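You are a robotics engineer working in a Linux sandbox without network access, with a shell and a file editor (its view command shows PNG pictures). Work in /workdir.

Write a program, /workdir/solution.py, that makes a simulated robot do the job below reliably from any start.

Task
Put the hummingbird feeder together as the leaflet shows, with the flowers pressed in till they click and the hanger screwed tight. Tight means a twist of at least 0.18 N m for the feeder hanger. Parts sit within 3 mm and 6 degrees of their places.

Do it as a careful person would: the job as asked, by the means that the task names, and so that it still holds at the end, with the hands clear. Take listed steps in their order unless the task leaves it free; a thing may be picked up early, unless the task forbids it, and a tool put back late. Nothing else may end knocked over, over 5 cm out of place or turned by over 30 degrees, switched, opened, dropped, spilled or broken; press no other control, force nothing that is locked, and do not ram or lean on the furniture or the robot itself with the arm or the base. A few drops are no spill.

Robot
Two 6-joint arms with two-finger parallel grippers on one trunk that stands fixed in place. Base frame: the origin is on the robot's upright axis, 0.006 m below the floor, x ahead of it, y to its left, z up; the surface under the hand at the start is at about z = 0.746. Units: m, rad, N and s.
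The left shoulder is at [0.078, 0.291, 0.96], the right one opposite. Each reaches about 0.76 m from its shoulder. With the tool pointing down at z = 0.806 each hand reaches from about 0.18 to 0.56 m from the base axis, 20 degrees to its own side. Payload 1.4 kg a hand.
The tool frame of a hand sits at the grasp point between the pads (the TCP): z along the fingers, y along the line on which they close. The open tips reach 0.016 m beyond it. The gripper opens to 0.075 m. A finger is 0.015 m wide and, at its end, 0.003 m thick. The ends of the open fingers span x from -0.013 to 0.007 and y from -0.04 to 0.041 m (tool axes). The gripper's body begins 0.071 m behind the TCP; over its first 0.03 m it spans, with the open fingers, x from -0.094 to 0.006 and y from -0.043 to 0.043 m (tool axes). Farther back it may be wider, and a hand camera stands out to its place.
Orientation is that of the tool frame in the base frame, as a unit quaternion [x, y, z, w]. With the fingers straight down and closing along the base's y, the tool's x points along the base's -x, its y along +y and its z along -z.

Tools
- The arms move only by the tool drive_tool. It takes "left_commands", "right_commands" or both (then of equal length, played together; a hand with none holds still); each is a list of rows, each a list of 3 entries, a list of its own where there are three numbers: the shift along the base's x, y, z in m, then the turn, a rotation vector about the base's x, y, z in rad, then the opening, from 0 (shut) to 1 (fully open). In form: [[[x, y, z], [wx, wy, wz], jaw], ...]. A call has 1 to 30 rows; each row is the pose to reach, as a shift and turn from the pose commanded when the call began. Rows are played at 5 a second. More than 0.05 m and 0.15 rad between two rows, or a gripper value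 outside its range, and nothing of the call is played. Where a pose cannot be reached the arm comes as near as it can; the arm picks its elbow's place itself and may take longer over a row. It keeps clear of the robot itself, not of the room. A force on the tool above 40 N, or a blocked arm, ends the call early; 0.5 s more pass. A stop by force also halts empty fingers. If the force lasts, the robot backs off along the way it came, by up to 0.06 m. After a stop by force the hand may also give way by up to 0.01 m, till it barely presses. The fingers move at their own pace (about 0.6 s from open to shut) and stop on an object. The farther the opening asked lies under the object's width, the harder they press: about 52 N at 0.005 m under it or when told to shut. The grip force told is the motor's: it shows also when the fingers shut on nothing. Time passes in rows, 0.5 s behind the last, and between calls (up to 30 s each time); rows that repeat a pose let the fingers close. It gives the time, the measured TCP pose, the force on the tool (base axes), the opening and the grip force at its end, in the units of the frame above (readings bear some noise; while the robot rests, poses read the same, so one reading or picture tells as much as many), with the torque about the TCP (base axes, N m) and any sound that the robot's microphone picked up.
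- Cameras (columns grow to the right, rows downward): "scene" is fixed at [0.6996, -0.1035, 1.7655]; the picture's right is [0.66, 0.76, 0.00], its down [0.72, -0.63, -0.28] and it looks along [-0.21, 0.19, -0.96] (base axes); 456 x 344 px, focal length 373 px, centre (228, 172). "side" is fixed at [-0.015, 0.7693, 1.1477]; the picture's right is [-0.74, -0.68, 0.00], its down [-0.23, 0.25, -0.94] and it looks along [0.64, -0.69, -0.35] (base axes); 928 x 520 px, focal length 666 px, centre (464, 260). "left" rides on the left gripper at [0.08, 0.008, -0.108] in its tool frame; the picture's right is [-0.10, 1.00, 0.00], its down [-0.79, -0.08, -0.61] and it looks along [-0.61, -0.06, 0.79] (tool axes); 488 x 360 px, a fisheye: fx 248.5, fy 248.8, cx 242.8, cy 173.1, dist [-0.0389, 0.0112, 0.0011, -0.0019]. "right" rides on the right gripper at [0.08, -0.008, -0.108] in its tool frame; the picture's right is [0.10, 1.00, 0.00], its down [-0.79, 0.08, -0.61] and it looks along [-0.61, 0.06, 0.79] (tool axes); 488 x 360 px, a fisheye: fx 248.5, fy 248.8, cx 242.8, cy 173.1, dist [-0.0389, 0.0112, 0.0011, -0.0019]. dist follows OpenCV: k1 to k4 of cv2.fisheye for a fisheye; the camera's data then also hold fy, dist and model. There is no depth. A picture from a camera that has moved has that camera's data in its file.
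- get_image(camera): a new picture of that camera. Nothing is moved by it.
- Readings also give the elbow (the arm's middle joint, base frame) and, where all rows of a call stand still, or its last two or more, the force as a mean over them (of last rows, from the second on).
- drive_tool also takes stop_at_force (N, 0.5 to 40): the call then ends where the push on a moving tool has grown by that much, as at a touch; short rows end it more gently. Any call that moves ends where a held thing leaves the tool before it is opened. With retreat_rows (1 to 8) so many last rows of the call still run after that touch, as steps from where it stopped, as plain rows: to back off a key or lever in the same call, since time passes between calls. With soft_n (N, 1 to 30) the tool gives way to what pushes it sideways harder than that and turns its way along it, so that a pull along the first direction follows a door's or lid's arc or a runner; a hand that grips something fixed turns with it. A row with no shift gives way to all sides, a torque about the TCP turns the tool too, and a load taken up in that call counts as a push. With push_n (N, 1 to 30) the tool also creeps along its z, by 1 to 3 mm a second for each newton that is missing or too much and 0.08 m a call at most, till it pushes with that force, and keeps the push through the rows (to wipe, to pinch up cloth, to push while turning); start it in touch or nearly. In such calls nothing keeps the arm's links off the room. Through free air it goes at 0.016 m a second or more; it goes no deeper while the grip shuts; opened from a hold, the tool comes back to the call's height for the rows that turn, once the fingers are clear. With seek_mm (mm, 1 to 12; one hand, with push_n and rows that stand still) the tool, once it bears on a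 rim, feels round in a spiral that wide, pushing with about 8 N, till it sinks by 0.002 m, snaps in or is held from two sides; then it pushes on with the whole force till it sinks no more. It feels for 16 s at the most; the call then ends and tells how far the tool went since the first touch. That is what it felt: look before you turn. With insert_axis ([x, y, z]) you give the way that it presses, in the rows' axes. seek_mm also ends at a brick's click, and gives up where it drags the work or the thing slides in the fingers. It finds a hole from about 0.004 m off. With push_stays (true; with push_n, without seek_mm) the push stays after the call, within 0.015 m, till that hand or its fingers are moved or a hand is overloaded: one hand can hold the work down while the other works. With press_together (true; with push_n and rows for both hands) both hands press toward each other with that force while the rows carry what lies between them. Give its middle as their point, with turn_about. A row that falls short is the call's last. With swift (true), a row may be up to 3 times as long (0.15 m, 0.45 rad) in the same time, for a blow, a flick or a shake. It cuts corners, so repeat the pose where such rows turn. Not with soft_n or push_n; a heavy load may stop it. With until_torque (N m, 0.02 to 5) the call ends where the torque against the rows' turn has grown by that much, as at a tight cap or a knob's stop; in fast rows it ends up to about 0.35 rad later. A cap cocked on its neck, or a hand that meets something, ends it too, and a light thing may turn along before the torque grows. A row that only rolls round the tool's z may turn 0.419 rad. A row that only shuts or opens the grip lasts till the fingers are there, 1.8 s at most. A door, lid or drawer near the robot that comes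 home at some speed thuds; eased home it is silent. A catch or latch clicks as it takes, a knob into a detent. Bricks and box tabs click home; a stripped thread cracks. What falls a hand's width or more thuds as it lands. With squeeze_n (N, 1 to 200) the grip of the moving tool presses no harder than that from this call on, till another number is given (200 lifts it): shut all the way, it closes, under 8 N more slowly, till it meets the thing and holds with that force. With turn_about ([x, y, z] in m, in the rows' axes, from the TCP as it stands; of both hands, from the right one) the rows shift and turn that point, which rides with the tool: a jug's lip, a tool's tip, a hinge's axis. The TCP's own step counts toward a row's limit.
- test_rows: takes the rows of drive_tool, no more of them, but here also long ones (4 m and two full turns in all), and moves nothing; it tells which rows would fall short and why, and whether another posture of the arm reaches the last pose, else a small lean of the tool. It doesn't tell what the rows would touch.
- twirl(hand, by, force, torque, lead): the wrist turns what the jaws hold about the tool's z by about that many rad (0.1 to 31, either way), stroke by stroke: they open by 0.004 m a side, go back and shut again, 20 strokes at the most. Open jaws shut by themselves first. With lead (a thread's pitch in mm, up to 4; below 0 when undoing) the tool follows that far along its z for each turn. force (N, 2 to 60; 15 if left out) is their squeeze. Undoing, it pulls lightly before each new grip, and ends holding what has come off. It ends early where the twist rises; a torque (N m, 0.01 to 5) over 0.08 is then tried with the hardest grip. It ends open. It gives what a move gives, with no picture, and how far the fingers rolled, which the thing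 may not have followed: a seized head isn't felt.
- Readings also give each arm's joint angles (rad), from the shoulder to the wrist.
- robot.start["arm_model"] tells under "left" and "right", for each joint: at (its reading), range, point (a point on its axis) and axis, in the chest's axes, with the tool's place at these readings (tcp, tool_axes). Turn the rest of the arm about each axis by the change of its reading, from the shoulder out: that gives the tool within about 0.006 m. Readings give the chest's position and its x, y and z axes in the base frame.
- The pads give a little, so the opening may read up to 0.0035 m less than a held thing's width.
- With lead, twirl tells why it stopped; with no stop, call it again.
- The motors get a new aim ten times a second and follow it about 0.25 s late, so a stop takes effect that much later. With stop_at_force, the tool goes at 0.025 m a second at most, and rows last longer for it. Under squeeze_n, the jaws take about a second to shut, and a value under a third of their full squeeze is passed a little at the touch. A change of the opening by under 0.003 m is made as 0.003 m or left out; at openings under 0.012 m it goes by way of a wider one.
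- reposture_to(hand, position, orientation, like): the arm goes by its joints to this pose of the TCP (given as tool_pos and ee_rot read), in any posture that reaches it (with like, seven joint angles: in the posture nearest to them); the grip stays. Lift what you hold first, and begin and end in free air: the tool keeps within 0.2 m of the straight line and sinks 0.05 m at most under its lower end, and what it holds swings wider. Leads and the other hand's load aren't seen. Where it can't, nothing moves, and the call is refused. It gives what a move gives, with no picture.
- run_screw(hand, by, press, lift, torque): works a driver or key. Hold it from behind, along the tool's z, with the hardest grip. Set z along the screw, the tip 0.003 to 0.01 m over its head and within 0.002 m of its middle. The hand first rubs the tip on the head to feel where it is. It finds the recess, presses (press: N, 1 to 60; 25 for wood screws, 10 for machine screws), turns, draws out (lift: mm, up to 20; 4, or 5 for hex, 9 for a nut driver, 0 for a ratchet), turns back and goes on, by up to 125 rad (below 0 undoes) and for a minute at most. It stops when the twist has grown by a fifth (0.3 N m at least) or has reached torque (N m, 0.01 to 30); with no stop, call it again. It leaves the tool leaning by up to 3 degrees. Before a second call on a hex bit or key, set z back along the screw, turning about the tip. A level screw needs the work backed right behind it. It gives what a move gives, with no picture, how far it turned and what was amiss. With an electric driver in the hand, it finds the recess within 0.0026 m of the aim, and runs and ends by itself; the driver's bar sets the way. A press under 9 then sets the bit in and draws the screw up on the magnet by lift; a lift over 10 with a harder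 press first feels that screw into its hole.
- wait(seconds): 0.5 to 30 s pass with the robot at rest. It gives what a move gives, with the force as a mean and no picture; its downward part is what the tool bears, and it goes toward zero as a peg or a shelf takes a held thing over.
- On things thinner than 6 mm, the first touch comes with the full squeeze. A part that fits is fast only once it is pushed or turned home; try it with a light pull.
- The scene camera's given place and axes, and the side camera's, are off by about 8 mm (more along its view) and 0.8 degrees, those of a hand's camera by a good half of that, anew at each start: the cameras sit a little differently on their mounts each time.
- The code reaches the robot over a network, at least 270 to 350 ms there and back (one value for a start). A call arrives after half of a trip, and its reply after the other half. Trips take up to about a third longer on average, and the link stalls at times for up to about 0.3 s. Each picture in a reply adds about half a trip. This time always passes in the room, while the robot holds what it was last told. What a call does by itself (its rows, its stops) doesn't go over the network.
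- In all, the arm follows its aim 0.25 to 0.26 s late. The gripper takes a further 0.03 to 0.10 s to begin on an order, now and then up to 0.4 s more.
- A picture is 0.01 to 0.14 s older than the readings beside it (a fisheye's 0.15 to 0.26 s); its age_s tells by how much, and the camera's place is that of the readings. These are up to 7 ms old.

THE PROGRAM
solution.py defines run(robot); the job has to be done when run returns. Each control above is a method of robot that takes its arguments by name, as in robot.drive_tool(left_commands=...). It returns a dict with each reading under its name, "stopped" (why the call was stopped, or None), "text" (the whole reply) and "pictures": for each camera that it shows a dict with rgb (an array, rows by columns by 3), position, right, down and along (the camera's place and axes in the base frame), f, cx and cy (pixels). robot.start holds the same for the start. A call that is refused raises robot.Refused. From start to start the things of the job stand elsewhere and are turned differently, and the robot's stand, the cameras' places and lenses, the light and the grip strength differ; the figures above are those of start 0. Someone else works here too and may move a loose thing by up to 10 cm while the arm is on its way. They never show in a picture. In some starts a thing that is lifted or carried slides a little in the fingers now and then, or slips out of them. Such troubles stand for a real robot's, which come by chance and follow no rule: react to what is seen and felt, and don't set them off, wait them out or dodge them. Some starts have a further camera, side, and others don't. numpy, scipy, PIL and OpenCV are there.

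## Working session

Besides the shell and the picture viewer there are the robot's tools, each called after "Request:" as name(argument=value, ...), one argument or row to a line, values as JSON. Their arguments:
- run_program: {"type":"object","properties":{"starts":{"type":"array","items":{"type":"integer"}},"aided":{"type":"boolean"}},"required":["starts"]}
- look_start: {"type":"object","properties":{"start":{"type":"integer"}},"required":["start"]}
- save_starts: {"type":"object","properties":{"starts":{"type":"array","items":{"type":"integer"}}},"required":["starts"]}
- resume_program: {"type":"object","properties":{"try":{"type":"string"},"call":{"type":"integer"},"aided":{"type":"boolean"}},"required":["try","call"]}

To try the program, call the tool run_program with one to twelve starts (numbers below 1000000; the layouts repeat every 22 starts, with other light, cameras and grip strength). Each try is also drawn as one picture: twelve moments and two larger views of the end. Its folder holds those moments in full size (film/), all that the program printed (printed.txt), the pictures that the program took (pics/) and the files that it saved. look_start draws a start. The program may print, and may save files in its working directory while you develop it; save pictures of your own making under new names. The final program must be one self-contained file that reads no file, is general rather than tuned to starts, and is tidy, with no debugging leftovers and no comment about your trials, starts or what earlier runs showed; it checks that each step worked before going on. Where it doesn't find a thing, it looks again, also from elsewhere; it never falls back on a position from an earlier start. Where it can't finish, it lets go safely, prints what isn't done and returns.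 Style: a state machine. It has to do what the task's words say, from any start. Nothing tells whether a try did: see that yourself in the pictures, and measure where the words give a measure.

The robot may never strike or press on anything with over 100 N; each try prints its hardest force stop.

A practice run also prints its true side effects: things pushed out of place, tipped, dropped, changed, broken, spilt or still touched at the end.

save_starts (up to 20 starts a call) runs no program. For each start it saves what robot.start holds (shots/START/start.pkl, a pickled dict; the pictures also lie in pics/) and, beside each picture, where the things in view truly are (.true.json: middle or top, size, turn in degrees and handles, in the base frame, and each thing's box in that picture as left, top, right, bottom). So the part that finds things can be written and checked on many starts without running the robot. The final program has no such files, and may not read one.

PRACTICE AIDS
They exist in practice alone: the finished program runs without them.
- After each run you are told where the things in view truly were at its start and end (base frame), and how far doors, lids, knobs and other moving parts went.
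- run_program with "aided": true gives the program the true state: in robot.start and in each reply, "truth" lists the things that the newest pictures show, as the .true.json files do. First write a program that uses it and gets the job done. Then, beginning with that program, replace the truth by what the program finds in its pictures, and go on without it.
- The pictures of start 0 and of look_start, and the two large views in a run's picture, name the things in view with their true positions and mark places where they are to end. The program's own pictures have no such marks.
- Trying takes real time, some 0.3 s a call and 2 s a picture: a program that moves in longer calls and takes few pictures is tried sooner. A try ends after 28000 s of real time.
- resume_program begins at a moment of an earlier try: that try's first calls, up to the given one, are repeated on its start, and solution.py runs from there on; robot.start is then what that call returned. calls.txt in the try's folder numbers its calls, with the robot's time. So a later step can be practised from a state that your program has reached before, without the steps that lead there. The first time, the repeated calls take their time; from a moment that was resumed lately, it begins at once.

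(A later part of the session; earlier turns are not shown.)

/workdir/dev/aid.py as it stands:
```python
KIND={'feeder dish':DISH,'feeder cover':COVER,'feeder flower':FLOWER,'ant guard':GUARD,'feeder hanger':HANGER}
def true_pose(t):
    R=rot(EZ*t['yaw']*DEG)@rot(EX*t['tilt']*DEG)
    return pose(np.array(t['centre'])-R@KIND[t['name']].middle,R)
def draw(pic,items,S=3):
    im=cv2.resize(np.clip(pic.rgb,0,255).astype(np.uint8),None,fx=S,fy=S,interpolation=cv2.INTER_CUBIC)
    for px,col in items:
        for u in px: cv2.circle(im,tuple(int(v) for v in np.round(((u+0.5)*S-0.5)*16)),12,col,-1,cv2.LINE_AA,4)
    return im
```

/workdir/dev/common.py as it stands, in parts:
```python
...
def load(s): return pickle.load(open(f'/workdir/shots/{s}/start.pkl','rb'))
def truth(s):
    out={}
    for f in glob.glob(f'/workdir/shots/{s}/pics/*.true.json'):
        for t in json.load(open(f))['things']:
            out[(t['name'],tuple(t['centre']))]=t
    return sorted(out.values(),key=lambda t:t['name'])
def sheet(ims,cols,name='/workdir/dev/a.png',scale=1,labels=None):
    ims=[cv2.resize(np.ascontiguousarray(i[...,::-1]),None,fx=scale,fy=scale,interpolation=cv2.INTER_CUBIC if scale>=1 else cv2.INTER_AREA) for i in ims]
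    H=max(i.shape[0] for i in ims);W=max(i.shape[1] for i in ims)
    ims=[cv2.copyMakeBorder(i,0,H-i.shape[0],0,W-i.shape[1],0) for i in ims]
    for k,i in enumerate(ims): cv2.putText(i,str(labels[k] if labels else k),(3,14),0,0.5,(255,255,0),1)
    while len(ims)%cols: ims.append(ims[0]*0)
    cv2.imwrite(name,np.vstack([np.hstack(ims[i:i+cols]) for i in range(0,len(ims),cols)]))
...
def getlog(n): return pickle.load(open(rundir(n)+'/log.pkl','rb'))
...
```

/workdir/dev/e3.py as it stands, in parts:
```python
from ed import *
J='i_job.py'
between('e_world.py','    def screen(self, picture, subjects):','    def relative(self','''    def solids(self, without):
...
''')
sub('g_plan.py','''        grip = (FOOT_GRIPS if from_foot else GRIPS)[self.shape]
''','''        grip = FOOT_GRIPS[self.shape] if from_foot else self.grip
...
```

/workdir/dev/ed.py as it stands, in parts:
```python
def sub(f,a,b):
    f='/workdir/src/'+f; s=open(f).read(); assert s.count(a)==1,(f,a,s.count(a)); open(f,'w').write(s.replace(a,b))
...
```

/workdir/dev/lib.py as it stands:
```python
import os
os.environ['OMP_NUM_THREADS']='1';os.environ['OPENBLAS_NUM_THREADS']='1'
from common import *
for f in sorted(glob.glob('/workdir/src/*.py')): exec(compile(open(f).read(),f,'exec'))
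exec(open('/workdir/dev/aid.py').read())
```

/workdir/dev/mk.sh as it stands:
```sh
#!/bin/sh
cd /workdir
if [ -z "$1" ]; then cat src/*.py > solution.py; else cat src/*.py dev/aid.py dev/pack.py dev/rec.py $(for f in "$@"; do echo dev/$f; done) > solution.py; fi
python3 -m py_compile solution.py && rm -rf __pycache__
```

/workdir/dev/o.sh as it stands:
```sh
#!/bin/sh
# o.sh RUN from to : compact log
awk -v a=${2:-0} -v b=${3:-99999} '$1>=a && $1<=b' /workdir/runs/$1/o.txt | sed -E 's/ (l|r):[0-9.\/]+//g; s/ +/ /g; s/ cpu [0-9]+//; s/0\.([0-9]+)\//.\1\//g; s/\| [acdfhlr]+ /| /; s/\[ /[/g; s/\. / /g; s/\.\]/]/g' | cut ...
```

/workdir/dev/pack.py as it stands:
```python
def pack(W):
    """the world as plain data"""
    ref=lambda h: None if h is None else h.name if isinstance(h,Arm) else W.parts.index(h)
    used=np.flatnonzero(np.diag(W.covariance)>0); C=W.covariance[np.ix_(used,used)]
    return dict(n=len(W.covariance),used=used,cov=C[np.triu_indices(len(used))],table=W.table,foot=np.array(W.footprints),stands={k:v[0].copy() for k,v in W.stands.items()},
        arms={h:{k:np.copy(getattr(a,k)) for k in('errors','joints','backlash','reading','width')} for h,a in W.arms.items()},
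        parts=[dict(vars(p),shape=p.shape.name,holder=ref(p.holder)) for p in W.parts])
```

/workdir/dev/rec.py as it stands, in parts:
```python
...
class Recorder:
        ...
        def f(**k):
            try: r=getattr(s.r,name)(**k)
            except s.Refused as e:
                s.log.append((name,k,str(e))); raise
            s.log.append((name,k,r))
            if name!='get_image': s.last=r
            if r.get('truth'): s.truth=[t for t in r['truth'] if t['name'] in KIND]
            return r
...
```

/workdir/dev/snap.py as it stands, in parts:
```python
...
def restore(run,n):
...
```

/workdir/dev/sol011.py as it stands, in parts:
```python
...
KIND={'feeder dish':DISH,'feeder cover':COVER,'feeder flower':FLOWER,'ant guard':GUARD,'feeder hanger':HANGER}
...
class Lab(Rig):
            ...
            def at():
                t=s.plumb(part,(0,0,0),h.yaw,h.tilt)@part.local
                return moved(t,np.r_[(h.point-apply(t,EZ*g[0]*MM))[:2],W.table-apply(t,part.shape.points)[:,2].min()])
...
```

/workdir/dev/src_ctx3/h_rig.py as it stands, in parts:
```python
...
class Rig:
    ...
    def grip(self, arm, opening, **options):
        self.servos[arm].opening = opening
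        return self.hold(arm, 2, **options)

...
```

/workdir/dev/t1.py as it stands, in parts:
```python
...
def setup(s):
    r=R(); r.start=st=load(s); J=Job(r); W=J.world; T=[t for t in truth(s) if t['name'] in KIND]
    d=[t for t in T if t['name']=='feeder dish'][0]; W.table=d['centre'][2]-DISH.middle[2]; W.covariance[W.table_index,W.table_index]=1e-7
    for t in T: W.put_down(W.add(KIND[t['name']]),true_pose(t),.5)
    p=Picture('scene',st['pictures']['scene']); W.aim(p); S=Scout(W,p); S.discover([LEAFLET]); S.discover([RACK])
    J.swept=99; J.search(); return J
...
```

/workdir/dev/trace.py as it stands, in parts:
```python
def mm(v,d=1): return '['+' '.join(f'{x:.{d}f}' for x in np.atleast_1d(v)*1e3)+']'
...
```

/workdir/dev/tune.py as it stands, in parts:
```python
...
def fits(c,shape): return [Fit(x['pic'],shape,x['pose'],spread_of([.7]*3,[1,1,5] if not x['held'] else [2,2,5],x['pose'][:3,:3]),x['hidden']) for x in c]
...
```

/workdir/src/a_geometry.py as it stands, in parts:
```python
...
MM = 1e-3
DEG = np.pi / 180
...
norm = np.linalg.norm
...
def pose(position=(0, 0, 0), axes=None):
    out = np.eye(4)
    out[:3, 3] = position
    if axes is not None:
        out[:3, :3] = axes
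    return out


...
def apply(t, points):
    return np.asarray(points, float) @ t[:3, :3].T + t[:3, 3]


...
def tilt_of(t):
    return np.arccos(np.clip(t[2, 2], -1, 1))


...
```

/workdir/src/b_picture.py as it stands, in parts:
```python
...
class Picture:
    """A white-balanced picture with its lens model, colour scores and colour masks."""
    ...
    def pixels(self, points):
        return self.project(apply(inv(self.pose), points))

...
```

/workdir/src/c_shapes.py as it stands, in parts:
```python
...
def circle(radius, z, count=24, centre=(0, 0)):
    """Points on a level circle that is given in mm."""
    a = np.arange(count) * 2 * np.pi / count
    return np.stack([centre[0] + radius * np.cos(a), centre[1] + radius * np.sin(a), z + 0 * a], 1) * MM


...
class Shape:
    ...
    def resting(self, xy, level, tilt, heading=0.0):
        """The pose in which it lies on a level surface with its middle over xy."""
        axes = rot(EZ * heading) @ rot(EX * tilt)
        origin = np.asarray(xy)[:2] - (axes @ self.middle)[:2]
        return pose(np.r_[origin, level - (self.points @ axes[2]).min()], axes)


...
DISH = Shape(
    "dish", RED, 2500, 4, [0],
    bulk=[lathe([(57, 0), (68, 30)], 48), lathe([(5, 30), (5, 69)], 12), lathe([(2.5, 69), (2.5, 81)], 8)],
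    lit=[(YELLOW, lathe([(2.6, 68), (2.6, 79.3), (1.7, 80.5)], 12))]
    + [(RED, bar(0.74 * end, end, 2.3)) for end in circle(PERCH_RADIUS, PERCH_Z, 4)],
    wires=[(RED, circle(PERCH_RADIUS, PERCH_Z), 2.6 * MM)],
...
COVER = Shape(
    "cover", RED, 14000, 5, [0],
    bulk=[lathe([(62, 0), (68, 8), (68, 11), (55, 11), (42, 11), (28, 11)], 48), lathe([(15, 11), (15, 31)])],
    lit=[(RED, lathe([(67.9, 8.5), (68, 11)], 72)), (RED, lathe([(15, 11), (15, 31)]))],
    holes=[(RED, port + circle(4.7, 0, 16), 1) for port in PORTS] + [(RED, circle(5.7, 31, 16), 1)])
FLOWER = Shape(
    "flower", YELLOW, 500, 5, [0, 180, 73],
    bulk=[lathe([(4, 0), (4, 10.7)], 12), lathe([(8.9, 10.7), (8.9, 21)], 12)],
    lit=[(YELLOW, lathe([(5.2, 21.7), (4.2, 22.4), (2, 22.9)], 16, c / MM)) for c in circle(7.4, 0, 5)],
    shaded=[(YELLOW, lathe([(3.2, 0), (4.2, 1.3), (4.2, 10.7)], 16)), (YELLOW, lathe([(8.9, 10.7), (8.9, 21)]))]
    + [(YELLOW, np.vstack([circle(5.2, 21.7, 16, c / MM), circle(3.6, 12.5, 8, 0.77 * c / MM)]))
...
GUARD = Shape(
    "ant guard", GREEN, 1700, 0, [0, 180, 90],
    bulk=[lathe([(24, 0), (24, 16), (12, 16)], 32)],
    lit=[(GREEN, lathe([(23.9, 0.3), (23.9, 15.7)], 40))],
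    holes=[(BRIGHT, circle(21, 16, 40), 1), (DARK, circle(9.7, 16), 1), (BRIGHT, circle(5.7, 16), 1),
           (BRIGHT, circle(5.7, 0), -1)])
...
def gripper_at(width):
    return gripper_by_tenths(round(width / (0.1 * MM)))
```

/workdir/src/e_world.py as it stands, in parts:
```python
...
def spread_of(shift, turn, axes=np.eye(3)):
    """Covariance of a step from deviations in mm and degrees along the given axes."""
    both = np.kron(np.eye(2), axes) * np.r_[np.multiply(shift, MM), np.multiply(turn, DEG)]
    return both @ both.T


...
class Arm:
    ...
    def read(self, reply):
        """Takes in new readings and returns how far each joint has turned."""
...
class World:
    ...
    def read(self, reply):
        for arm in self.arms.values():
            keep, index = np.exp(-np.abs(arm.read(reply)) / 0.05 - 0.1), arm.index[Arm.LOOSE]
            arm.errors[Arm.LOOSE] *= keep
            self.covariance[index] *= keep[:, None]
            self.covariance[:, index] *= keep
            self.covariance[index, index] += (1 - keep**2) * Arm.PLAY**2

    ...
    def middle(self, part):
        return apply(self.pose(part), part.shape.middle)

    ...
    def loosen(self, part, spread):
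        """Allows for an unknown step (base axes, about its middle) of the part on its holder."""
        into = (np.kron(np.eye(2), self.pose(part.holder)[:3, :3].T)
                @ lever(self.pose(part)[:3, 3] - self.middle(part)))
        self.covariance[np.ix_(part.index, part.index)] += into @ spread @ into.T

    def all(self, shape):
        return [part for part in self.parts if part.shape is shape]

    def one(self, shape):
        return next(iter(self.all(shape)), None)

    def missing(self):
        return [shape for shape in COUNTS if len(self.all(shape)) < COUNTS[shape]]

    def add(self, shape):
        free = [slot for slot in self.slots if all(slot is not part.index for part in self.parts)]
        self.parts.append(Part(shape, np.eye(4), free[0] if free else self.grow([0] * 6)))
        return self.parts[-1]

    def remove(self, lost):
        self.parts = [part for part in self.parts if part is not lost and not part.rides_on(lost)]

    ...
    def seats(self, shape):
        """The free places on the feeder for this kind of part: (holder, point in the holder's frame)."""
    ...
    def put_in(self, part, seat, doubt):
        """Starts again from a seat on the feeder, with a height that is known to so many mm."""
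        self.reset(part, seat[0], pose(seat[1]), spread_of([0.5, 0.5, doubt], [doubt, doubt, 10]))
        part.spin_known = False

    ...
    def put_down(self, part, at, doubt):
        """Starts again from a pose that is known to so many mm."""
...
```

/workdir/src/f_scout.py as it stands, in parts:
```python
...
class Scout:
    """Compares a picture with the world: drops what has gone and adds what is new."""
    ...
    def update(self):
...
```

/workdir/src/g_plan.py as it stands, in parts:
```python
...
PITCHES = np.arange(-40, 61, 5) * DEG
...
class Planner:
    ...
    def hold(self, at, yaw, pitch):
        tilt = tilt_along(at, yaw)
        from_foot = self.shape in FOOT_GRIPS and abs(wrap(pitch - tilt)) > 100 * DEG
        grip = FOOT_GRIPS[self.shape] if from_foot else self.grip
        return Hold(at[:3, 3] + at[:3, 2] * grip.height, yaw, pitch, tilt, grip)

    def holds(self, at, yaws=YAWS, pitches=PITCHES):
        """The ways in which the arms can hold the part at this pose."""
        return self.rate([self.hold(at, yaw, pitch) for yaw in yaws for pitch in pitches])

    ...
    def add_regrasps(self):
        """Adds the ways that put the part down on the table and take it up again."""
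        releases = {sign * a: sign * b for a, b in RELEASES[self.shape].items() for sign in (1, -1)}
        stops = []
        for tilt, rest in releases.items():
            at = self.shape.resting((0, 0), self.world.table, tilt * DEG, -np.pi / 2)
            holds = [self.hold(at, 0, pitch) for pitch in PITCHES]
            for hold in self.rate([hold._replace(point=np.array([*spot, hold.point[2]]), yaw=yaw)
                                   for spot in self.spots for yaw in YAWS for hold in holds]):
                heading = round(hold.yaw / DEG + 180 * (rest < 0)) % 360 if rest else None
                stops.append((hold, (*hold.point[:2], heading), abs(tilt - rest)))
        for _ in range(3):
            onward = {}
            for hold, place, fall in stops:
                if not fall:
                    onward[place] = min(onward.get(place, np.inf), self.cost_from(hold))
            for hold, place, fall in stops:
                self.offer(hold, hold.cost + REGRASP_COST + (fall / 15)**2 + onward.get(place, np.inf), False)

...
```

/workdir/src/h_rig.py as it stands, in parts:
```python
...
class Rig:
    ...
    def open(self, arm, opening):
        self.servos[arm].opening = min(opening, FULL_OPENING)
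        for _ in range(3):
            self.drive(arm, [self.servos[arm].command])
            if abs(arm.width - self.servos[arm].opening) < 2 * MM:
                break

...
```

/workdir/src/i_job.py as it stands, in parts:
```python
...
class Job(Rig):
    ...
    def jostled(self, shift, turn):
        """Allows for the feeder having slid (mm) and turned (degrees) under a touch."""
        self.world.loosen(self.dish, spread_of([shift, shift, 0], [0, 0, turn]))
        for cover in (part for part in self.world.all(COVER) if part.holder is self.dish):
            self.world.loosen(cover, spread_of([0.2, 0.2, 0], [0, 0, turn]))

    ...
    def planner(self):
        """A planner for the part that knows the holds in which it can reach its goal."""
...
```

```bash
cd /workdir/dev; cat > t6.py <<'E'
from t1 import *
J=setup(6); W=J.world
W.put_down(J.dish,DISH.resting([.33,-.15],W.table,0),1); c=W.one(COVER); W.put_in(c,W.seats(COVER)[0],1); c.done=True
p=[p for p in W.all(FLOWER) if tilt_of(W.pose(p))>2][0]; J.part=p; P=J.planner(); at=W.pose(p)
print(W.table, at[2,3]-W.table)
for pitch in PITCHES[:10]:
    h=P.hold(at,0,pitch); print('pick',round(pitch/DEG),(apply(h.tool,gripper_at(.04).points)[:,2].min()-W.table)/MM)
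for tilt in (-75,-90,-100):
  a=FLOWER.resting((0,0),W.table,tilt*DEG,-np.pi/2)
  for pitch in PITCHES[-6:]:
    h=P.hold(a,0,pitch); print('rel',tilt,round(pitch/DEG),round(h.tilt/DEG),h.grip.height,(apply(h.tool,gripper_at(.04).points)[:,2].min()-W.table)/MM)
H=P.holds(at); print(len(H),sorted({round(h.pitch/DEG) for h in H}))
E
python3 t6.py
```

```text
0.7344496299373092 0.02300768356888505
pick -40 4.07304896894134
pick -35 3.499315584490681
pick -30 2.9804422329329228
pick -25 2.5203778537775667
pick -20 2.1226238147445953
pick -15 1.7902072642415057
pick -10 1.525658092936033
pick -5 1.3309896797610854
pick 0 1.2076835688850096
pick 5 0.2851207667892153
rel -75 35 -75 0.0123 -4.751900997530201
rel -75 40 -75 0.0123 -5.008701693105411
rel -75 45 -75 0.0123 -5.156304791247512
rel -75 50 -75 0.0123 -5.193586943254114
rel -75 55 -75 0.0123 -8.865583096433705
rel -75 60 -75 0.0123 -23.15379495094083
rel -90 35 -90 0.0123 -2.0912852206069754
rel -90 40 -90 0.0123 -2.3480859161821854
rel -90 45 -90 0.0123 -2.495689014324287
rel -90 50 -90 0.0123 -2.5329711663308885
rel -90 55 -90 0.0123 -6.204967319510479
rel -90 60 -90 0.0123 -20.493179174017605
rel -100 35 -100 0.0123 -0.41555668342430074
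rel -100 40 -100 0.0123 -0.6723573789995108
rel -100 45 -100 0.0123 -0.8199604771416125
rel -100 50 -100 0.0123 -0.8572426291482138
rel -100 55 -100 0.0123 -4.529238782327805
rel -100 60 -100 0.0123 -18.81745063683493
43 [-40, -35, -30, -25, -20, -15, -10]
```

```bash
cd /workdir/dev; python3 - <<'E'
from ed import *
sub('g_plan.py',"at = self.shape.resting((0, 0), self.world.table, tilt * DEG, -np.pi / 2)","at = self.shape.resting((0, 0), self.world.table + 3 * MM * (tilt != rest), tilt * DEG, -np.pi / 2)")
sub('i_job.py',"""        self.world.loosen(self.dish, spread_of([shift, shift, 0], [0, 0, turn]))
        for cover in (part for part in self.world.all(COVER) if part.holder is self.dish):
""","""        self.world.loosen(self.dish, spread_of([shift, shift, 0], [0, 0, turn]))
        for cover in (part for part in self.world.all(COVER) if part.holder is self.dish):
""")
E
./mk.sh trace.py; (python3 t1.py '[0,6,9]' > /tmp/a.txt 2>&1 & python3 t1.py '[13,15,18]' > /tmp/b.txt 2>&1; wait); cat /tmp/a.txt /tmp/b.txt
```

```text
== 0 rack
  dish l [564 196 812] y-15 p25 t-0 r0 g20 c0.1 -> [ 0.29 -0.14]
  flower r=0.406 r [377 -46 757] y120 p-30 t-180 r0 g16 c2.2 total 15.8 1.7s
  ant guard r=0.692 l [691 15 758] y-30 p50 t0 r0 g20 c4.6 total 9.7 2.1s
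== 6 rack
  dish l [390 226 800] y-15 p20 t0 r0 g20 c0.1 -> [ 0.33 -0.15]
  flower r=0.483 l [502 104 745] y-120 p-30 t-180 r0 g20 c1.4 total 15.4 1.6s
== 9 rack
  dish l [621 172 797] y-15 p30 t0 r0 g20 c0.2 -> [0.52 0.23]
  dish l [520 230 797] y-15 p20 t0 r0 g20 c0.1 -> [0.47 0.34]
  dish l [470 340 797] y0 p20 t-0 r0 g20 c0.1 -> [0.31 0.02]
  flower r=0.466 r [524 -253 742] y90 p-30 t180 r0 g20 c1.3 total 14.9 1.4s
== 13 NO RACK
  dish l [574 73 804] y-30 p30 t0 r0 g20 c0.2 -> [ 0.42 -0.14]
  flower r=0.486 r [541 -231 748] y-90 p-30 t-180 r0 g20 c1.4 total 15.2 1.8s
== 15 rack
  flower r=0.491 r [545 -220 742] y-90 p-30 t180 r0 g20 c1.4 total 15.1 1.5s
  ant guard r=0.681 r [688 -37 744] y30 p50 t0 r0 g20 c1.5 total 6.6 1.5s
== 18 rack
  dish l [574 61 798] y-30 p30 t-0 r0 g20 c0.2 -> [ 0.31 -0.11]
  flower r=0.477 r [536 -264 742] y-90 p-30 t180 r0 g20 c1.4 total 14.9 1.6s
```

```bash
cd /workdir/dev; cat > t7.py <<'E'
from snap import *
exec(open('trace.py').read().split('def tr')[0])
def show(J,S,tag):
    W=J.world
    print(tag,' '.join(f"{p.shape.name[0]}{f.support*100:.0f}"+('' if f.good else '!') for p,f in S.fits.items() if p in W.parts and (f.share>.3 or f.good)),'miss',[s.name for s in W.missing()])
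    for p in W.parts:
        c=[t for t in J.truth if KIND[t['name']] is p.shape]
        if c and p in S.fits and S.fits[p].good:
            t=min(c,key=lambda t:norm(t['centre']-W.middle(p))); print('   ',p.shape.name,mm(W.middle(p)-t['centre'],0),round(tilt_of(W.pose(p))/DEG),t['tilt'])
J,P=restore('012_start14',84); W=J.world
for c in W.all(COVER): W.remove(c)
W.fallen.add(COVER); t=time.time(); S=Scout(W,P).update(); show(J,S,f'cover {time.time()-t:.1f}')
for n in (451,455):
    J,P=restore('012_start1',n); W=J.world
    for c in W.all(GUARD): W.remove(c)
    t=time.time(); S=Scout(W,P).update(); show(J,S,f'guard {time.time()-t:.1f}')
for n in (681,691):
    J,P=restore('012_start1',n); W=J.world
    t=time.time(); S=Scout(W,P).update(); show(J,S,f'end {time.time()-t:.1f}')
E
python3 t7.py
```

```text
Traceback (most recent call last):
  File "/workdir/dev/t7.py", line 12, in <module>
    W.fallen.add(COVER); t=time.time(); S=Scout(W,P).update(); show(J,S,f'cover {time.time()-t:.1f}')
                           ^^^^
NameError: name 'time' is not defined. Did you forget to import 'time'?
```

```bash
cd /workdir/dev; sed -i 's/^from snap import \*/from snap import *\nimport time/' t7.py; python3 t7.py
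```

```text
cover 6.3 d71 r72 a72 c91 miss []
    dish [-1 3 0] 0 0
    ant guard [3 2 1] 0 0
    cover [-1 2 -1] 11 11
guard 0.6 l78 r78 h79 a77 miss []
    hanger [-4 -0 -2] 102 102
    ant guard [-3 -1 -2] 0 0
guard 1.0 l85 r81 h87 a77 miss []
    hanger [-4 -0 -2] 102 102
    ant guard [-3 -2 -2] 0 0
end 0.6 d87 c95 a88 h56 f49 f67 f76 f76 miss []
    dish [-3 -1 -1] 0 0
    cover [-3 -1 -1] 0 0
    hanger [-3 -1 -1] 0 0
    flower [-4 -2 -0] 1 0
    flower [-3 -0 -1] 2 0
    flower [-3 -1 -1] 0 0
    flower [-4 -0 -1] 0 0
    ant guard [-3 -0 -1] 1 0
end 1.3 d58 c96 a92 h71 f94 f93 f85 f85 miss []
    dish [-4 0 -1] 0 0
    cover [-4 0 -1] 0 0
    hanger [-4 -0 -1] 1 0
    flower [-3 -1 -0] 1 0
    flower [-4 0 -1] 2 0
    flower [-4 0 -1] 1 0
    flower [-4 0 -1] 0 0
    ant guard [-4 -1 -1] 1 0
```

Request:
run_program(
  starts=[0,2,12,17],
  aided=true,
)

```text
start 0: the program ran to its end; ended at 1419 s after 782 calls; force stops 0; side effects: none; picture: runs/013_start0/film.png
truly, at the start (base frame, m): feeder dish middle [0.564, 0.196, 0.787], turned 179.0 degrees; feeder cover middle [0.413, 0.407, 0.762], turned -171.0 degrees; ant guard middle [0.691, 0.015, 0.754], turned 79.0 degrees; feeder flower middle [0.54, 0.05, 0.758], turned 109.0 degrees; feeder flower middle [0.574, -0.005, 0.758], turned 52.0 degrees; feeder flower middle [0.377, -0.046, 0.758], turned -145.0 degrees; feeder flower middle [0.529, -0.257, 0.758], turned 62.0 degrees; feeder flower middle [0.404, -0.225, 0.758], turned -165.0 degrees; feeder hanger middle [0.384, 0.131, 0.756], turned 11.0 degrees
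truly, at the end (base frame, m): feeder dish middle [0.309, -0.164, 0.787], turned 121.0 degrees; feeder cover middle [0.308, -0.165, 0.785], turned 103.0 degrees; ant guard middle [0.308, -0.165, 0.808], turned 36.0 degrees; feeder flower middle [0.298, -0.121, 0.781], turned 65.0 degrees; feeder flower middle [0.29, -0.206, 0.781], turned 45.0 degrees; feeder flower middle [0.263, -0.161, 0.781], turned -44.0 degrees; feeder flower middle [0.342, -0.194, 0.781], turned 48.0 degrees; feeder flower middle [0.347, -0.142, 0.781], turned -180.0 degrees; feeder hanger middle [0.309, -0.164, 0.853], turned 64.0 degrees
insert: the flower does not go in
approach: stopped in row 5 (right hand): the arm was blocked; the commanded pose is now the measured one
grasp: the hanger is not between the fingers
recover: stopped in row 25 (right hand): the arm was blocked; the commanded pose is now the measured one
grasp: the hanger is not between the fingers
recover: stopped in row 26 (right hand): the arm was blocked (forearm on something outside); the commanded pose is now the measured one
grasp: the hanger is not between the fingers
recover: stopped in row 24 (right hand): the arm was blocked (hand on something outside); the commanded pose is now the measured one
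grasp: the hanger is not between the fingers
recover: stopped in row 26 (right hand): the arm was blocked; the commanded pose is now the measured one
grasp: the hanger is not between the fingers
recover: stopped in row 26 (right hand): the arm was blocked; the commanded pose is now the measured one
grasp: the hanger is not between the fingers
recover: stopped in row 24 (right hand): the arm was blocked; the commanded pose is now the measured one
The feeder is put together.

start 2: the program ran to its end; ended at 1377 s after 813 calls; force stops 1, the hardest at 41 N; side effects: none; picture: runs/013_start2/film.png
truly, at the start (base frame, m): feeder dish middle [0.49, -0.049, 0.781], turned 84.0 degrees; feeder cover middle [0.557, 0.22, 0.756], turned -96.0 degrees; ant guard middle [0.575, -0.434, 0.748], turned 156.0 degrees; feeder flower middle [0.518, -0.185, 0.752], turned -112.0 degrees; feeder flower middle [0.433, -0.416, 0.752], turned 87.0 degrees; feeder flower middle [0.744, -0.135, 0.752], turned -86.0 degrees; feeder flower middle [0.361, -0.205, 0.752], turned -26.0 degrees; feeder flower middle [0.746, -0.068, 0.752], turned -141.0 degrees; feeder hanger middle [0.598, -0.282, 0.75], turned -10.0 degrees
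truly, at the end (base frame, m): feeder dish middle [0.509, -0.044, 0.781], turned 67.0 degrees; feeder cover middle [0.384, -0.092, 0.768], turned -92.0 degrees; ant guard middle [0.575, -0.434, 0.748], turned 156.0 degrees; feeder flower middle [0.411, -0.057, 0.774], turned 39.0 degrees; feeder flower middle [0.382, -0.137, 0.762], turned -167.0 degrees; feeder flower middle [0.744, -0.135, 0.752], turned -86.0 degrees; feeder flower middle [0.319, -0.247, 0.752], turned -165.0 degrees; feeder flower middle [0.746, -0.068, 0.752], turned -141.0 degrees; feeder hanger middle [0.598, -0.282, 0.75], turned -10.0 degrees
insert: stopped in row 4 (right hand): the held thing left the tool; the commanded pose is now the measured one
verify: the flower is not in its place
insert: the feeder is not where it was
set_down: stopped in row 3 (right hand): the force on the tool passed its limit at 41 N (the readings are from after the stop); the commanded pose is now the measured one
insert: the feeder is not where it was
grasp: the dish is not between the fingers
grasp: the dish is not between the fingers
grasp: the dish is not between the fingers
grasp: the dish is not between the fingers
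approach: the cover is not where it was
grasp: the cover is not between the fingers
grasp: the cover is not between the fingers
grasp: the cover is not between the fingers
grasp: the cover is not between the fingers
grasp: the cover is not between the fingers
grasp: the cover is not between the fingers
grasp: the cover is not between the fingers
grasp: the cover is not between the fingers
grasp: the cover is not between the fingers
grasp: the cover is not between the fingers
grasp: the cover is not between the fingers
grasp: the cover is not between the fingers
grasp: the cover is not between the fingers
grasp: the cover is not between the fingers
grasp: the cover is not between the fingers
Not done: cover, flower, ant guard, hanger

start 12: the program ran to its end; ended at 45 s after 29 calls; force stops 0; side effects: none; picture: runs/013_start12/film.png
truly, at the start (base frame, m): feeder dish middle [0.395, 0.573, 0.785], turned 40.0 degrees; feeder cover middle [0.081, 0.61, 0.76], turned -91.0 degrees; ant guard middle [0.296, 0.436, 0.753], turned -34.0 degrees; feeder flower middle [0.204, 0.376, 0.756], turned -111.0 degrees; feeder flower middle [0.661, 0.363, 0.756], turned 135.0 degrees; feeder flower middle [0.415, 0.41, 0.756], turned 156.0 degrees; feeder flower middle [0.519, 0.076, 0.756], turned -50.0 degrees; feeder flower middle [0.25, 0.262, 0.756], turned -71.0 degrees; feeder hanger middle [0.495, 0.384, 0.754], turned 31.0 degrees
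truly, at the end (base frame, m): feeder dish middle [0.395, 0.573, 0.785], turned 40.0 degrees; feeder cover middle [0.081, 0.61, 0.76], turned -91.0 degrees; ant guard middle [0.296, 0.436, 0.753], turned -34.0 degrees; feeder flower middle [0.204, 0.376, 0.756], turned -111.0 degrees; feeder flower middle [0.661, 0.363, 0.756], turned 135.0 degrees; feeder flower middle [0.415, 0.41, 0.756], turned 156.0 degrees; feeder flower middle [0.519, 0.076, 0.756], turned -50.0 degrees; feeder flower middle [0.25, 0.262, 0.756], turned -71.0 degrees; feeder hanger middle [0.495, 0.384, 0.754], turned 31.0 degrees
anded pose is now the measured one
search: stopped in row 2 (right hand): the arm was blocked; the commanded pose is now the measured one
search: stopped in row 3 (right hand): the arm was blocked (forearm on something outside); the commanded pose is now the measured one
search: stopped in row 3 (right hand): the arm was blocked; the commanded pose is now the measured one
search: stopped in row 3 (right hand): the arm was blocked; the commanded pose is now the measured one
search: stopped in row 2 (right hand): the arm was blocked; the commanded pose is now the measured one
search: stopped in row 3 (right hand): the arm was blocked; the commanded pose is now the measured one
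search: stopped in row 2 (right hand): the arm was blocked; the commanded pose is now the measured one
search: stopped in row 2 (right hand): the arm was blocked; the commanded pose is now the measured one
search: stopped in row 2 (right hand): the arm was blocked; the commanded pose is now the measured one
search: stopped in row 2 (right hand): the arm was blocked; the commanded pose is now the measured one
search: stopped in row 2 (right hand): the arm was blocked; the commanded pose is now the measured one
search: stopped in row 2 (right hand): the arm was blocked (forearm on something outside); the commanded pose is now the measured one
search: stopped in row 2 (right hand): the arm was blocked; the commanded pose is now the measured one
search: stopped in row 3 (right hand): the arm was blocked; the commanded pose is now the measured one
search: stopped in row 3 (right hand): the arm was blocked; the commanded pose is now the measured one
search: stopped in row 3 (right hand): the arm was blocked; the commanded pose is now the measured one
search: stopped in row 3 (right hand): the arm was blocked; the commanded pose is now the measured one
search: stopped in row 3 (right hand): the arm was blocked; the commanded pose is now the measured one
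search: stopped in row 4 (right hand): the arm was blocked (forearm on something outside); the commanded pose is now the measured one
search: stopped in row 3 (right hand): the arm was blocked (forearm on something outside); the commanded pose is now the measured one
search: stopped in row 4 (right hand): the arm was blocked (forearm on something outside); the commanded pose is now the measured one
give_up: stopped in row 3 (right hand): the arm was blocked; the commanded pose is now the measured one
Not done: cover, flower, ant guard, hanger

start 17: the program ran to its end; ended at 859 s after 447 calls; force stops 0; side effects: none; picture: runs/013_start17/film.png
truly, at the start (base frame, m): feeder dish middle [0.563, 0.185, 0.788], turned -30.0 degrees; feeder cover middle [0.419, 0.446, 0.763], turned -113.0 degrees; ant guard middle [0.622, -0.024, 0.755], turned -77.0 degrees; feeder flower middle [0.407, 0.056, 0.759], turned 144.0 degrees; feeder flower middle [0.398, 0.171, 0.759], turned 140.0 degrees; feeder flower middle [0.376, 0.268, 0.759], turned -106.0 degrees; feeder flower middle [0.299, 0.199, 0.759], turned -27.0 degrees; feeder flower middle [0.638, -0.243, 0.759], turned 25.0 degrees; feeder hanger middle [0.445, -0.184, 0.756], turned 126.0 degrees
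truly, at the end (base frame, m): feeder dish middle [0.29, 0.088, 0.788], turned -115.0 degrees; feeder cover middle [0.33, -0.129, 0.763], turned 137.0 degrees; ant guard middle [0.622, -0.024, 0.755], turned -77.0 degrees; feeder flower middle [0.472, 0.076, 0.759], turned 72.0 degrees; feeder flower middle [0.289, 0.043, 0.763], turned 88.0 degrees; feeder flower middle [0.349, -0.088, 0.759], turned 173.0 degrees; feeder flower middle [0.346, 0.368, 0.756], turned 3.0 degrees; feeder flower middle [0.638, -0.243, 0.759], turned 25.0 degrees; feeder hanger middle [0.445, -0.184, 0.756], turned 126.0 degrees
search: stopped in row 20 (right hand): the arm was blocked; the commanded pose is now the measured one
search: stopped in row 3 (right hand): the arm was blocked (forearm on something outside); the commanded pose is now the measured one
search: stopped in row 14 (right hand): the arm was blocked (hand on something outside); the commanded pose is now the measured one
search: stopped in row 4 (right hand): the arm was blocked (forearm on something outside); the commanded pose is now the measured one
search: stopped in row 4 (right hand): the arm was blocked; the commanded pose is now the measured one
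search: stopped in row 4 (right hand): the arm was blocked; the commanded pose is now the measured one
search: stopped in row 4 (right hand): the arm was blocked; the commanded pose is now the measured one
search: stopped in row 2 (right hand): the arm was blocked; the commanded pose is now the measured one
search: stopped in row 3 (right hand): the arm was blocked; the commanded pose is now the measured one
search: stopped in row 4 (right hand): the arm was blocked; the commanded pose is now the measured one
search: stopped in row 3 (right hand): the arm was blocked; the commanded pose is now the measured one
search: stopped in row 3 (right hand): the arm was blocked (hand on something outside); the commanded pose is now the measured one
search: stopped in row 3 (right hand): the arm was blocked (forearm on something outside); the commanded pose is now the measured one
grasp: the flower is not between the fingers
insert: the flower does not go in
verify: the flower is not in its place
insert: the feeder is not where it was
set_down: the place to set down is taken
insert: the feeder is not where it was
approach: the flower is not where it was
insert: the feeder is not where it was
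set_down: the place to set down is taken
verify: the flower is not in its place
approach: stopped in row 20 (right hand): the arm was blocked (forearm on something outside); the commanded pose is now the measured one
grasp: the flower is not between the fingers
Not done: flower, ant guard, hanger
```

View /workdir/runs/013_start12/film.png

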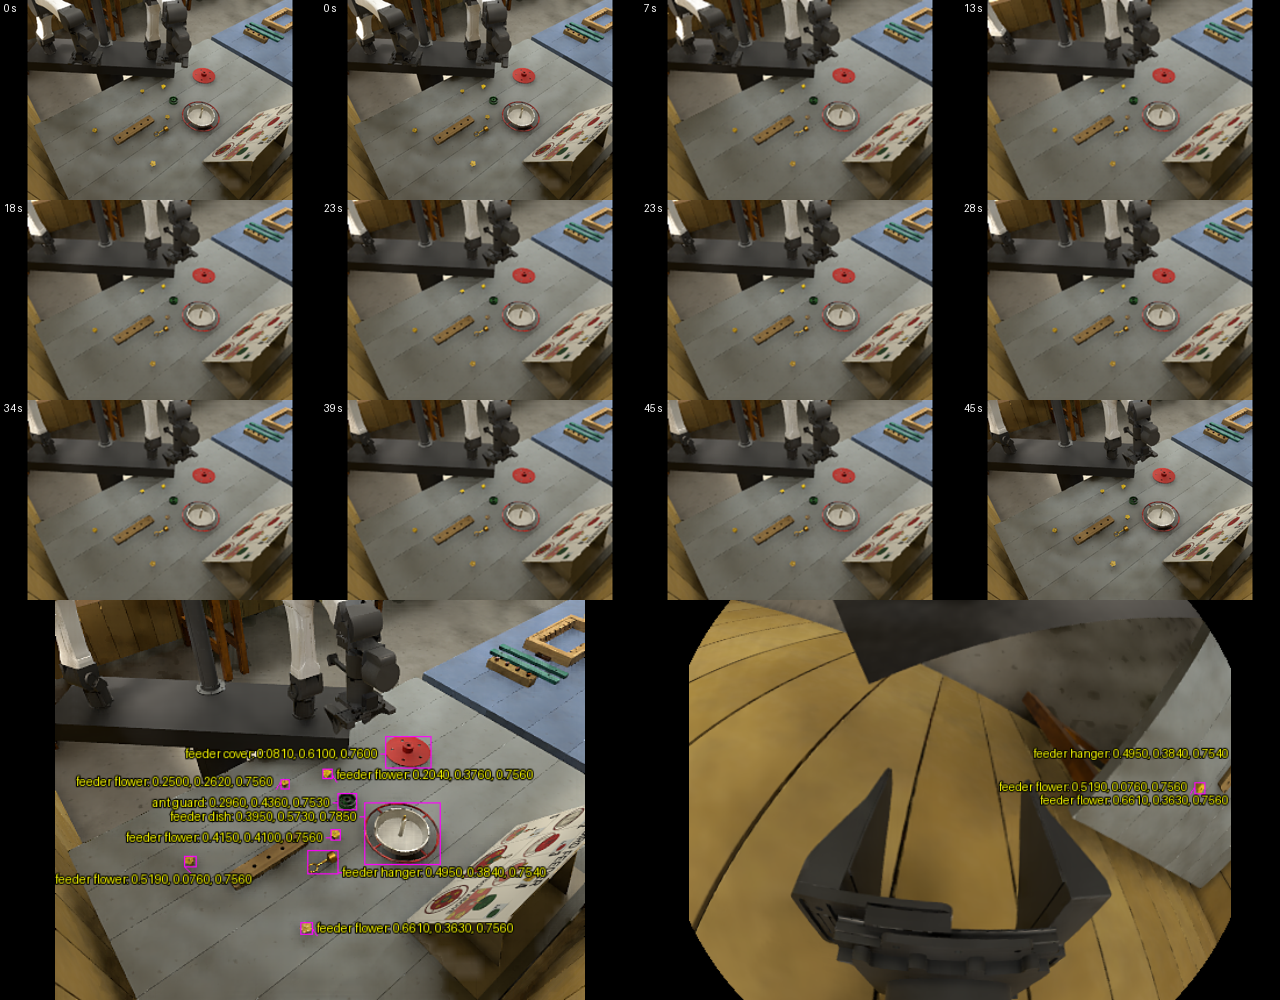

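```bash
cd /workdir/dev; ./o.sh 013_start12 0 6; head -8 ../runs/013_start12/calls.txt | cut -c1-250; python3 - <<'E'
from lib import *
for r in ('013_start12','013_start17','013_start0'):
    L=getlog(r); k=0
    for i,(n,a,p) in enumerate(L):
        if isinstance(p,dict) and p.get('stopped') and 'blocked' in p['stopped']:
            k+=1
            if k<4 or i>100: print(r,i,p['right_tool_pos'],p['right_joint angles'],p['right_elbow'],p['right_wrist_force'],p['stopped'][:75])
E
```

```text
0 == SURVEY t 0
1 adopt? leaflet 0.80 [485 726 873] 0
1 adopt? rack 0.74 [489 263 741] 1
1 adopt? cover 0.94 [81 610 754] 0
1 adopt? dish 0.92 [390 576 777] 0
1 scout scene l80 r75 c93 d92 | miss ahf -
3 !! SETBACK survey stopped in row 13 (right hand): the arm was blocked; the commanded pos
3 == RECOVER t 10
3 == SEARCH t 10
4 !! SETBACK search stopped in row 3 (right hand): the arm was blocked; the commanded pose
4 == RECOVER t 11
4 == SEARCH t 11
5 !! SETBACK search stopped in row 2 (right hand): the arm was blocked; the commanded pose
5 == RECOVER t 13
5 == SEARCH t 13
6 !! SETBACK search stopped in row 3 (right hand): the arm was blocked (forearm on somethi
6 == RECOVER t 14
6 == SEARCH t 14
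1 0.2 s get_image
2 6.5 s drive_tool
3 10.0 s drive_tool
4 11.3 s drive_tool
5 12.7 s drive_tool
6 14.0 s drive_tool
7 15.3 s drive_tool
8 16.6 s drive_tool
013_start12 3 [0.3528, -0.2784, 0.9844] [0.03, 0.192, 0.0, 1.588, 1.312, 1.59, 0.377] [0.1298, -0.2981, 1.219] [0.2, -0.3, 0.8] stopped in row 13 (right hand): the arm was blocked; the commanded pose is 
013_start12 4 [0.3406, -0.2883, 0.9843] [0.003, 0.15, 0.0, 1.639, 1.309, 1.593, 0.339] [0.1191, -0.2997, 1.2212] [-0.4, 0.2, 0.2] stopped in row 3 (right hand): the arm was blocked; the commanded pose is n
013_start12 5 [0.3352, -0.2932, 0.9843] [-0.01, 0.129, 0.0, 1.665, 1.304, 1.593, 0.316] [0.1139, -0.301, 1.2221] [-0.5, 1.0, -0.3] stopped in row 2 (right hand): the arm was blocked; the commanded pose is n
013_start17 28 [0.288, -0.3763, 0.9681] [-0.442, -0.033, 0.0, 1.904, 1.189, 1.4, 0.002] [0.0701, -0.305, 1.224] [-0.3, 0.7, -0.2] stopped in row 20 (right hand): the arm was blocked; the commanded pose is 
013_start17 29 [0.2803, -0.3771, 0.969] [-0.45, -0.051, 0.0, 1.918, 1.201, 1.412, 0.007] [0.0662, -0.3029, 1.224] [-0.2, -0.1, 0.1] stopped in row 3 (right hand): the arm was blocked (forearm on something ou
013_start17 32 [0.5071, -0.3718, 0.8614] [-0.272, 0.579, 0.0, 1.588, 0.579, 1.23, -0.098] [0.218, -0.3452, 1.181] [-2.1, 1.2, -0.4] stopped in row 14 (right hand): the arm was blocked (hand on something outs
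013_start17 432 [0.2692, -0.3786, 0.9721] [-0.466, -0.079, 0.0, 1.93, 1.227, 1.422, -0.017] [0.059, -0.3001, 1.2231] [0.2, 0.6, -0.2] stopped in row 20 (right hand): the arm was blocked (forearm on something o
013_start0 320 [0.2842, -0.4115, 0.9694] [-0.48, -0.082, 0.0, 1.93, 1.112, 1.531, -0.049] [0.059, -0.2989, 1.2232] [-0.6, 0.2, 0.5] stopped in row 5 (right hand): the arm was blocked; the commanded pose is n
013_start0 477 [0.2827, -0.4098, 0.9707] [-0.469, -0.044, 0.0, 1.89, 1.164, 1.536, -0.058] [0.068, -0.304, 1.224] [-0.2, 1.3, -0.9] stopped in row 25 (right hand): the arm was blocked; the commanded pose is 
013_start0 509 [0.28, -0.4095, 0.9724] [-0.476, -0.063, 0.0, 1.901, 1.162, 1.534, -0.059] [0.0632, -0.302, 1.2231] [0.3, 0.1, -0.5] stopped in row 26 (right hand): the arm was blocked (forearm on something o
013_start0 536 [0.2858, -0.4099, 0.9706] [-0.463, -0.023, 0.0, 1.871, 1.173, 1.541, -0.054] [0.072, -0.306, 1.2242] [-0.6, 0.2, -0.2] stopped in row 24 (right hand): the arm was blocked (hand on something outs
013_start0 578 [0.2863, -0.4094, 0.9732] [-0.466, -0.037, 0.0, 1.874, 1.169, 1.532, -0.051] [0.0689, -0.3048, 1.224] [0.7, -0.2, -0.2] stopped in row 26 (right hand): the arm was blocked; the commanded pose is 
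013_start0 620 [0.2829, -0.4092, 0.9739] [-0.475, -0.061, 0.0, 1.894, 1.161, 1.527, -0.058] [0.0639, -0.3018, 1.224] [0.3, 0.9, -0.6] stopped in row 26 (right hand): the arm was blocked; the commanded pose is 
013_start0 647 [0.2852, -0.4098, 0.9708] [-0.463, -0.019, 0.0, 1.868, 1.182, 1.543, -0.056] [0.0729, -0.3072, 1.224] [0.8, 0.2, -0.3] stopped in row 24 (right hand): the arm was blocked; the commanded pose is 
```

```bash
cd /workdir/dev; cat common.py | head -40; python3 - <<'E'
from lib import *
ims=[];lab=[]
for s in range(22):
    st=load(s); P=Picture('scene',st['pictures']['scene'])
    d=[t for t in truth(s) if t['name']=='feeder dish'][0]; z=d['centre'][2]-.0405
    X,Y=np.meshgrid(np.linspace(1.2,-.4,200),np.linspace(1.1,-1.1,275),indexing='ij')
    px=P.pixels(np.stack([X,Y,0*X+z],-1)).astype(np.float32)
    im=cv2.remap(np.asarray(st['pictures']['scene']['rgb']),px[...,0],px[...,1],cv2.INTER_LINEAR)
    for y in (.3,-.3): cv2.circle(im,(int((1.1-y)/2.2*275),int((1.2-.06)/1.6*200)),3,(0,255,0),-1)
    ims.append(im); lab.append(str(s))
sheet(ims,5,labels=lab)
E
```

```text
import pickle, json, glob, numpy as np, cv2, os
def load(s): return pickle.load(open(f'/workdir/shots/{s}/start.pkl','rb'))
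def truth(s):
    out={}
    for f in glob.glob(f'/workdir/shots/{s}/pics/*.true.json'):
        for t in json.load(open(f))['things']:
            out[(t['name'],tuple(t['centre']))]=t
    return sorted(out.values(),key=lambda t:t['name'])
def sheet(ims,cols,name='/workdir/dev/a.png',scale=1,labels=None):
    ims=[cv2.resize(np.ascontiguousarray(i[...,::-1]),None,fx=scale,fy=scale,interpolation=cv2.INTER_CUBIC if scale>=1 else cv2.INTER_AREA) for i in ims]
    H=max(i.shape[0] for i in ims);W=max(i.shape[1] for i in ims)
    ims=[cv2.copyMakeBorder(i,0,H-i.shape[0],0,W-i.shape[1],0) for i in ims]
    for k,i in enumerate(ims): cv2.putText(i,str(labels[k] if labels else k),(3,14),0,0.5,(255,255,0),1)
    while len(ims)%cols: ims.append(ims[0]*0)
    cv2.imwrite(name,np.vstack([np.hstack(ims[i:i+cols]) for i in range(0,len(ims),cols)]))
def rundir(n): return sorted(glob.glob(f'/workdir/runs/{n:03d}_*') if isinstance(n,int) else glob.glob(f'/workdir/runs/{n}'))[0]
def getlog(n): return pickle.load(open(rundir(n)+'/log.pkl','rb'))
np.set_printoptions(precision=4,suppress=True,linewidth=170)
```

View /workdir/dev/a.png

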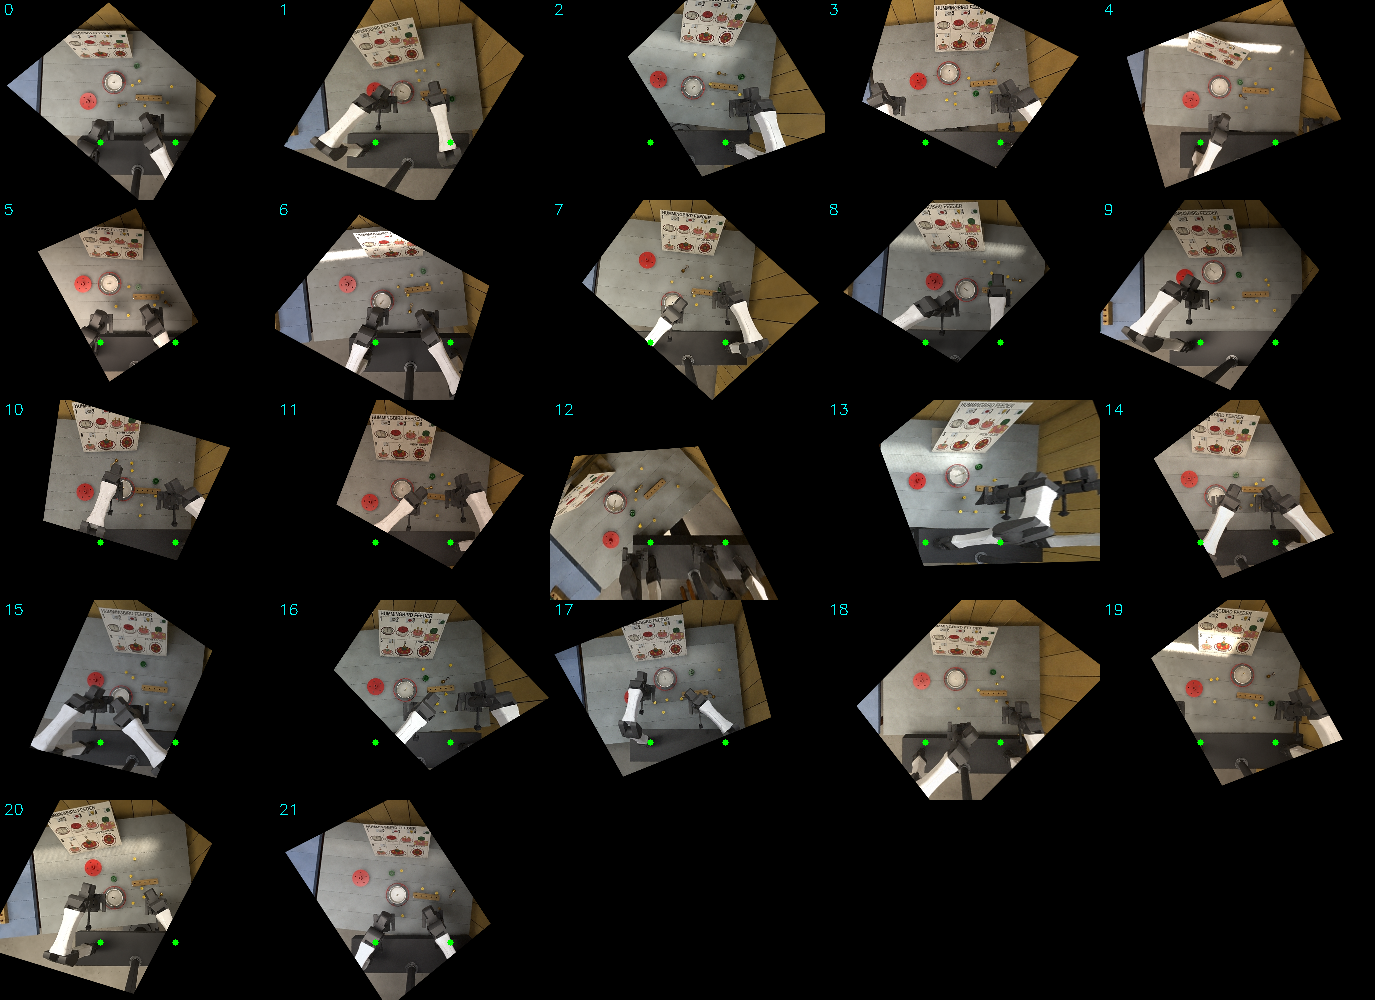

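```bash
cd /workdir/dev; python3 - <<'E'
from lib import *
ims=[];lab=[]
for s in range(40):
    st=load(s)
    if 'side' in st['pictures']:
        p=st['pictures']['side']; 
        if p['position'][1]>0.2: ims.append(cv2.resize(np.asarray(p['rgb']),(620,350))); lab.append(f"{s} {np.round(p['position'],2)}")
print(lab)
sheet(ims[:6],2,labels=lab)
E
```

```text
['0 [-0.02  0.77  1.15]', '1 [0.51 0.91 1.07]', '2 [0.43 0.81 1.16]', '3 [0.01 1.21 1.16]', '4 [0.18 0.8  1.3 ]', '5 [-0.07  0.86  1.07]', '6 [0.23 1.04 1.14]', '7 [0.19 0.95 1.13]', '8 [0.08 0.65 1.07]', '9 [-0.3   1.05  1.41]', '10 [0.36 0.96 1.16]', '11 [0.27 0.87 1.09]', '12 [-0.42  0.95  1.22]', '13 [-0.07  1.48  1.59]', '14 [0.12 0.85 1.26]', '15 [0.05 0.82 1.12]', '16 [0.14 0.76 1.24]', '17 [0.1  0.94 1.22]', '18 [0.05 0.81 1.05]', '19 [0.1  1.24 1.12]', '20 [-0.25  1.06  1.31]', '21 [0.05 0.94 1.1 ]', '22 [0.33 0.88 1.27]', '23 [0.03 0.77 1.24]', '24 [0.44 0.76 1.19]', '25 [0.59 0.89 1.3 ]', '26 [0.11 0.81 1.19]', '27 [0.1  0.89 1.25]', '28 [-0.04  0.95  1.08]', '29 [-0.03  1.24  1.2 ]', '30 [0.26 0.7  1.21]', '31 [0.09 0.93 1.19]', '32 [0.12 0.91 1.14]', '33 [0.04 0.81 1.06]', '34 [-0.47  0.92  1.12]', '35 [0.2  1.21 1.36]', '36 [0.22 0.94 1.11]', '37 [0.09 0.84 1.12]', '38 [0.19 0.88 1.05]', '39 [0.16 0.96 1.21]']
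```

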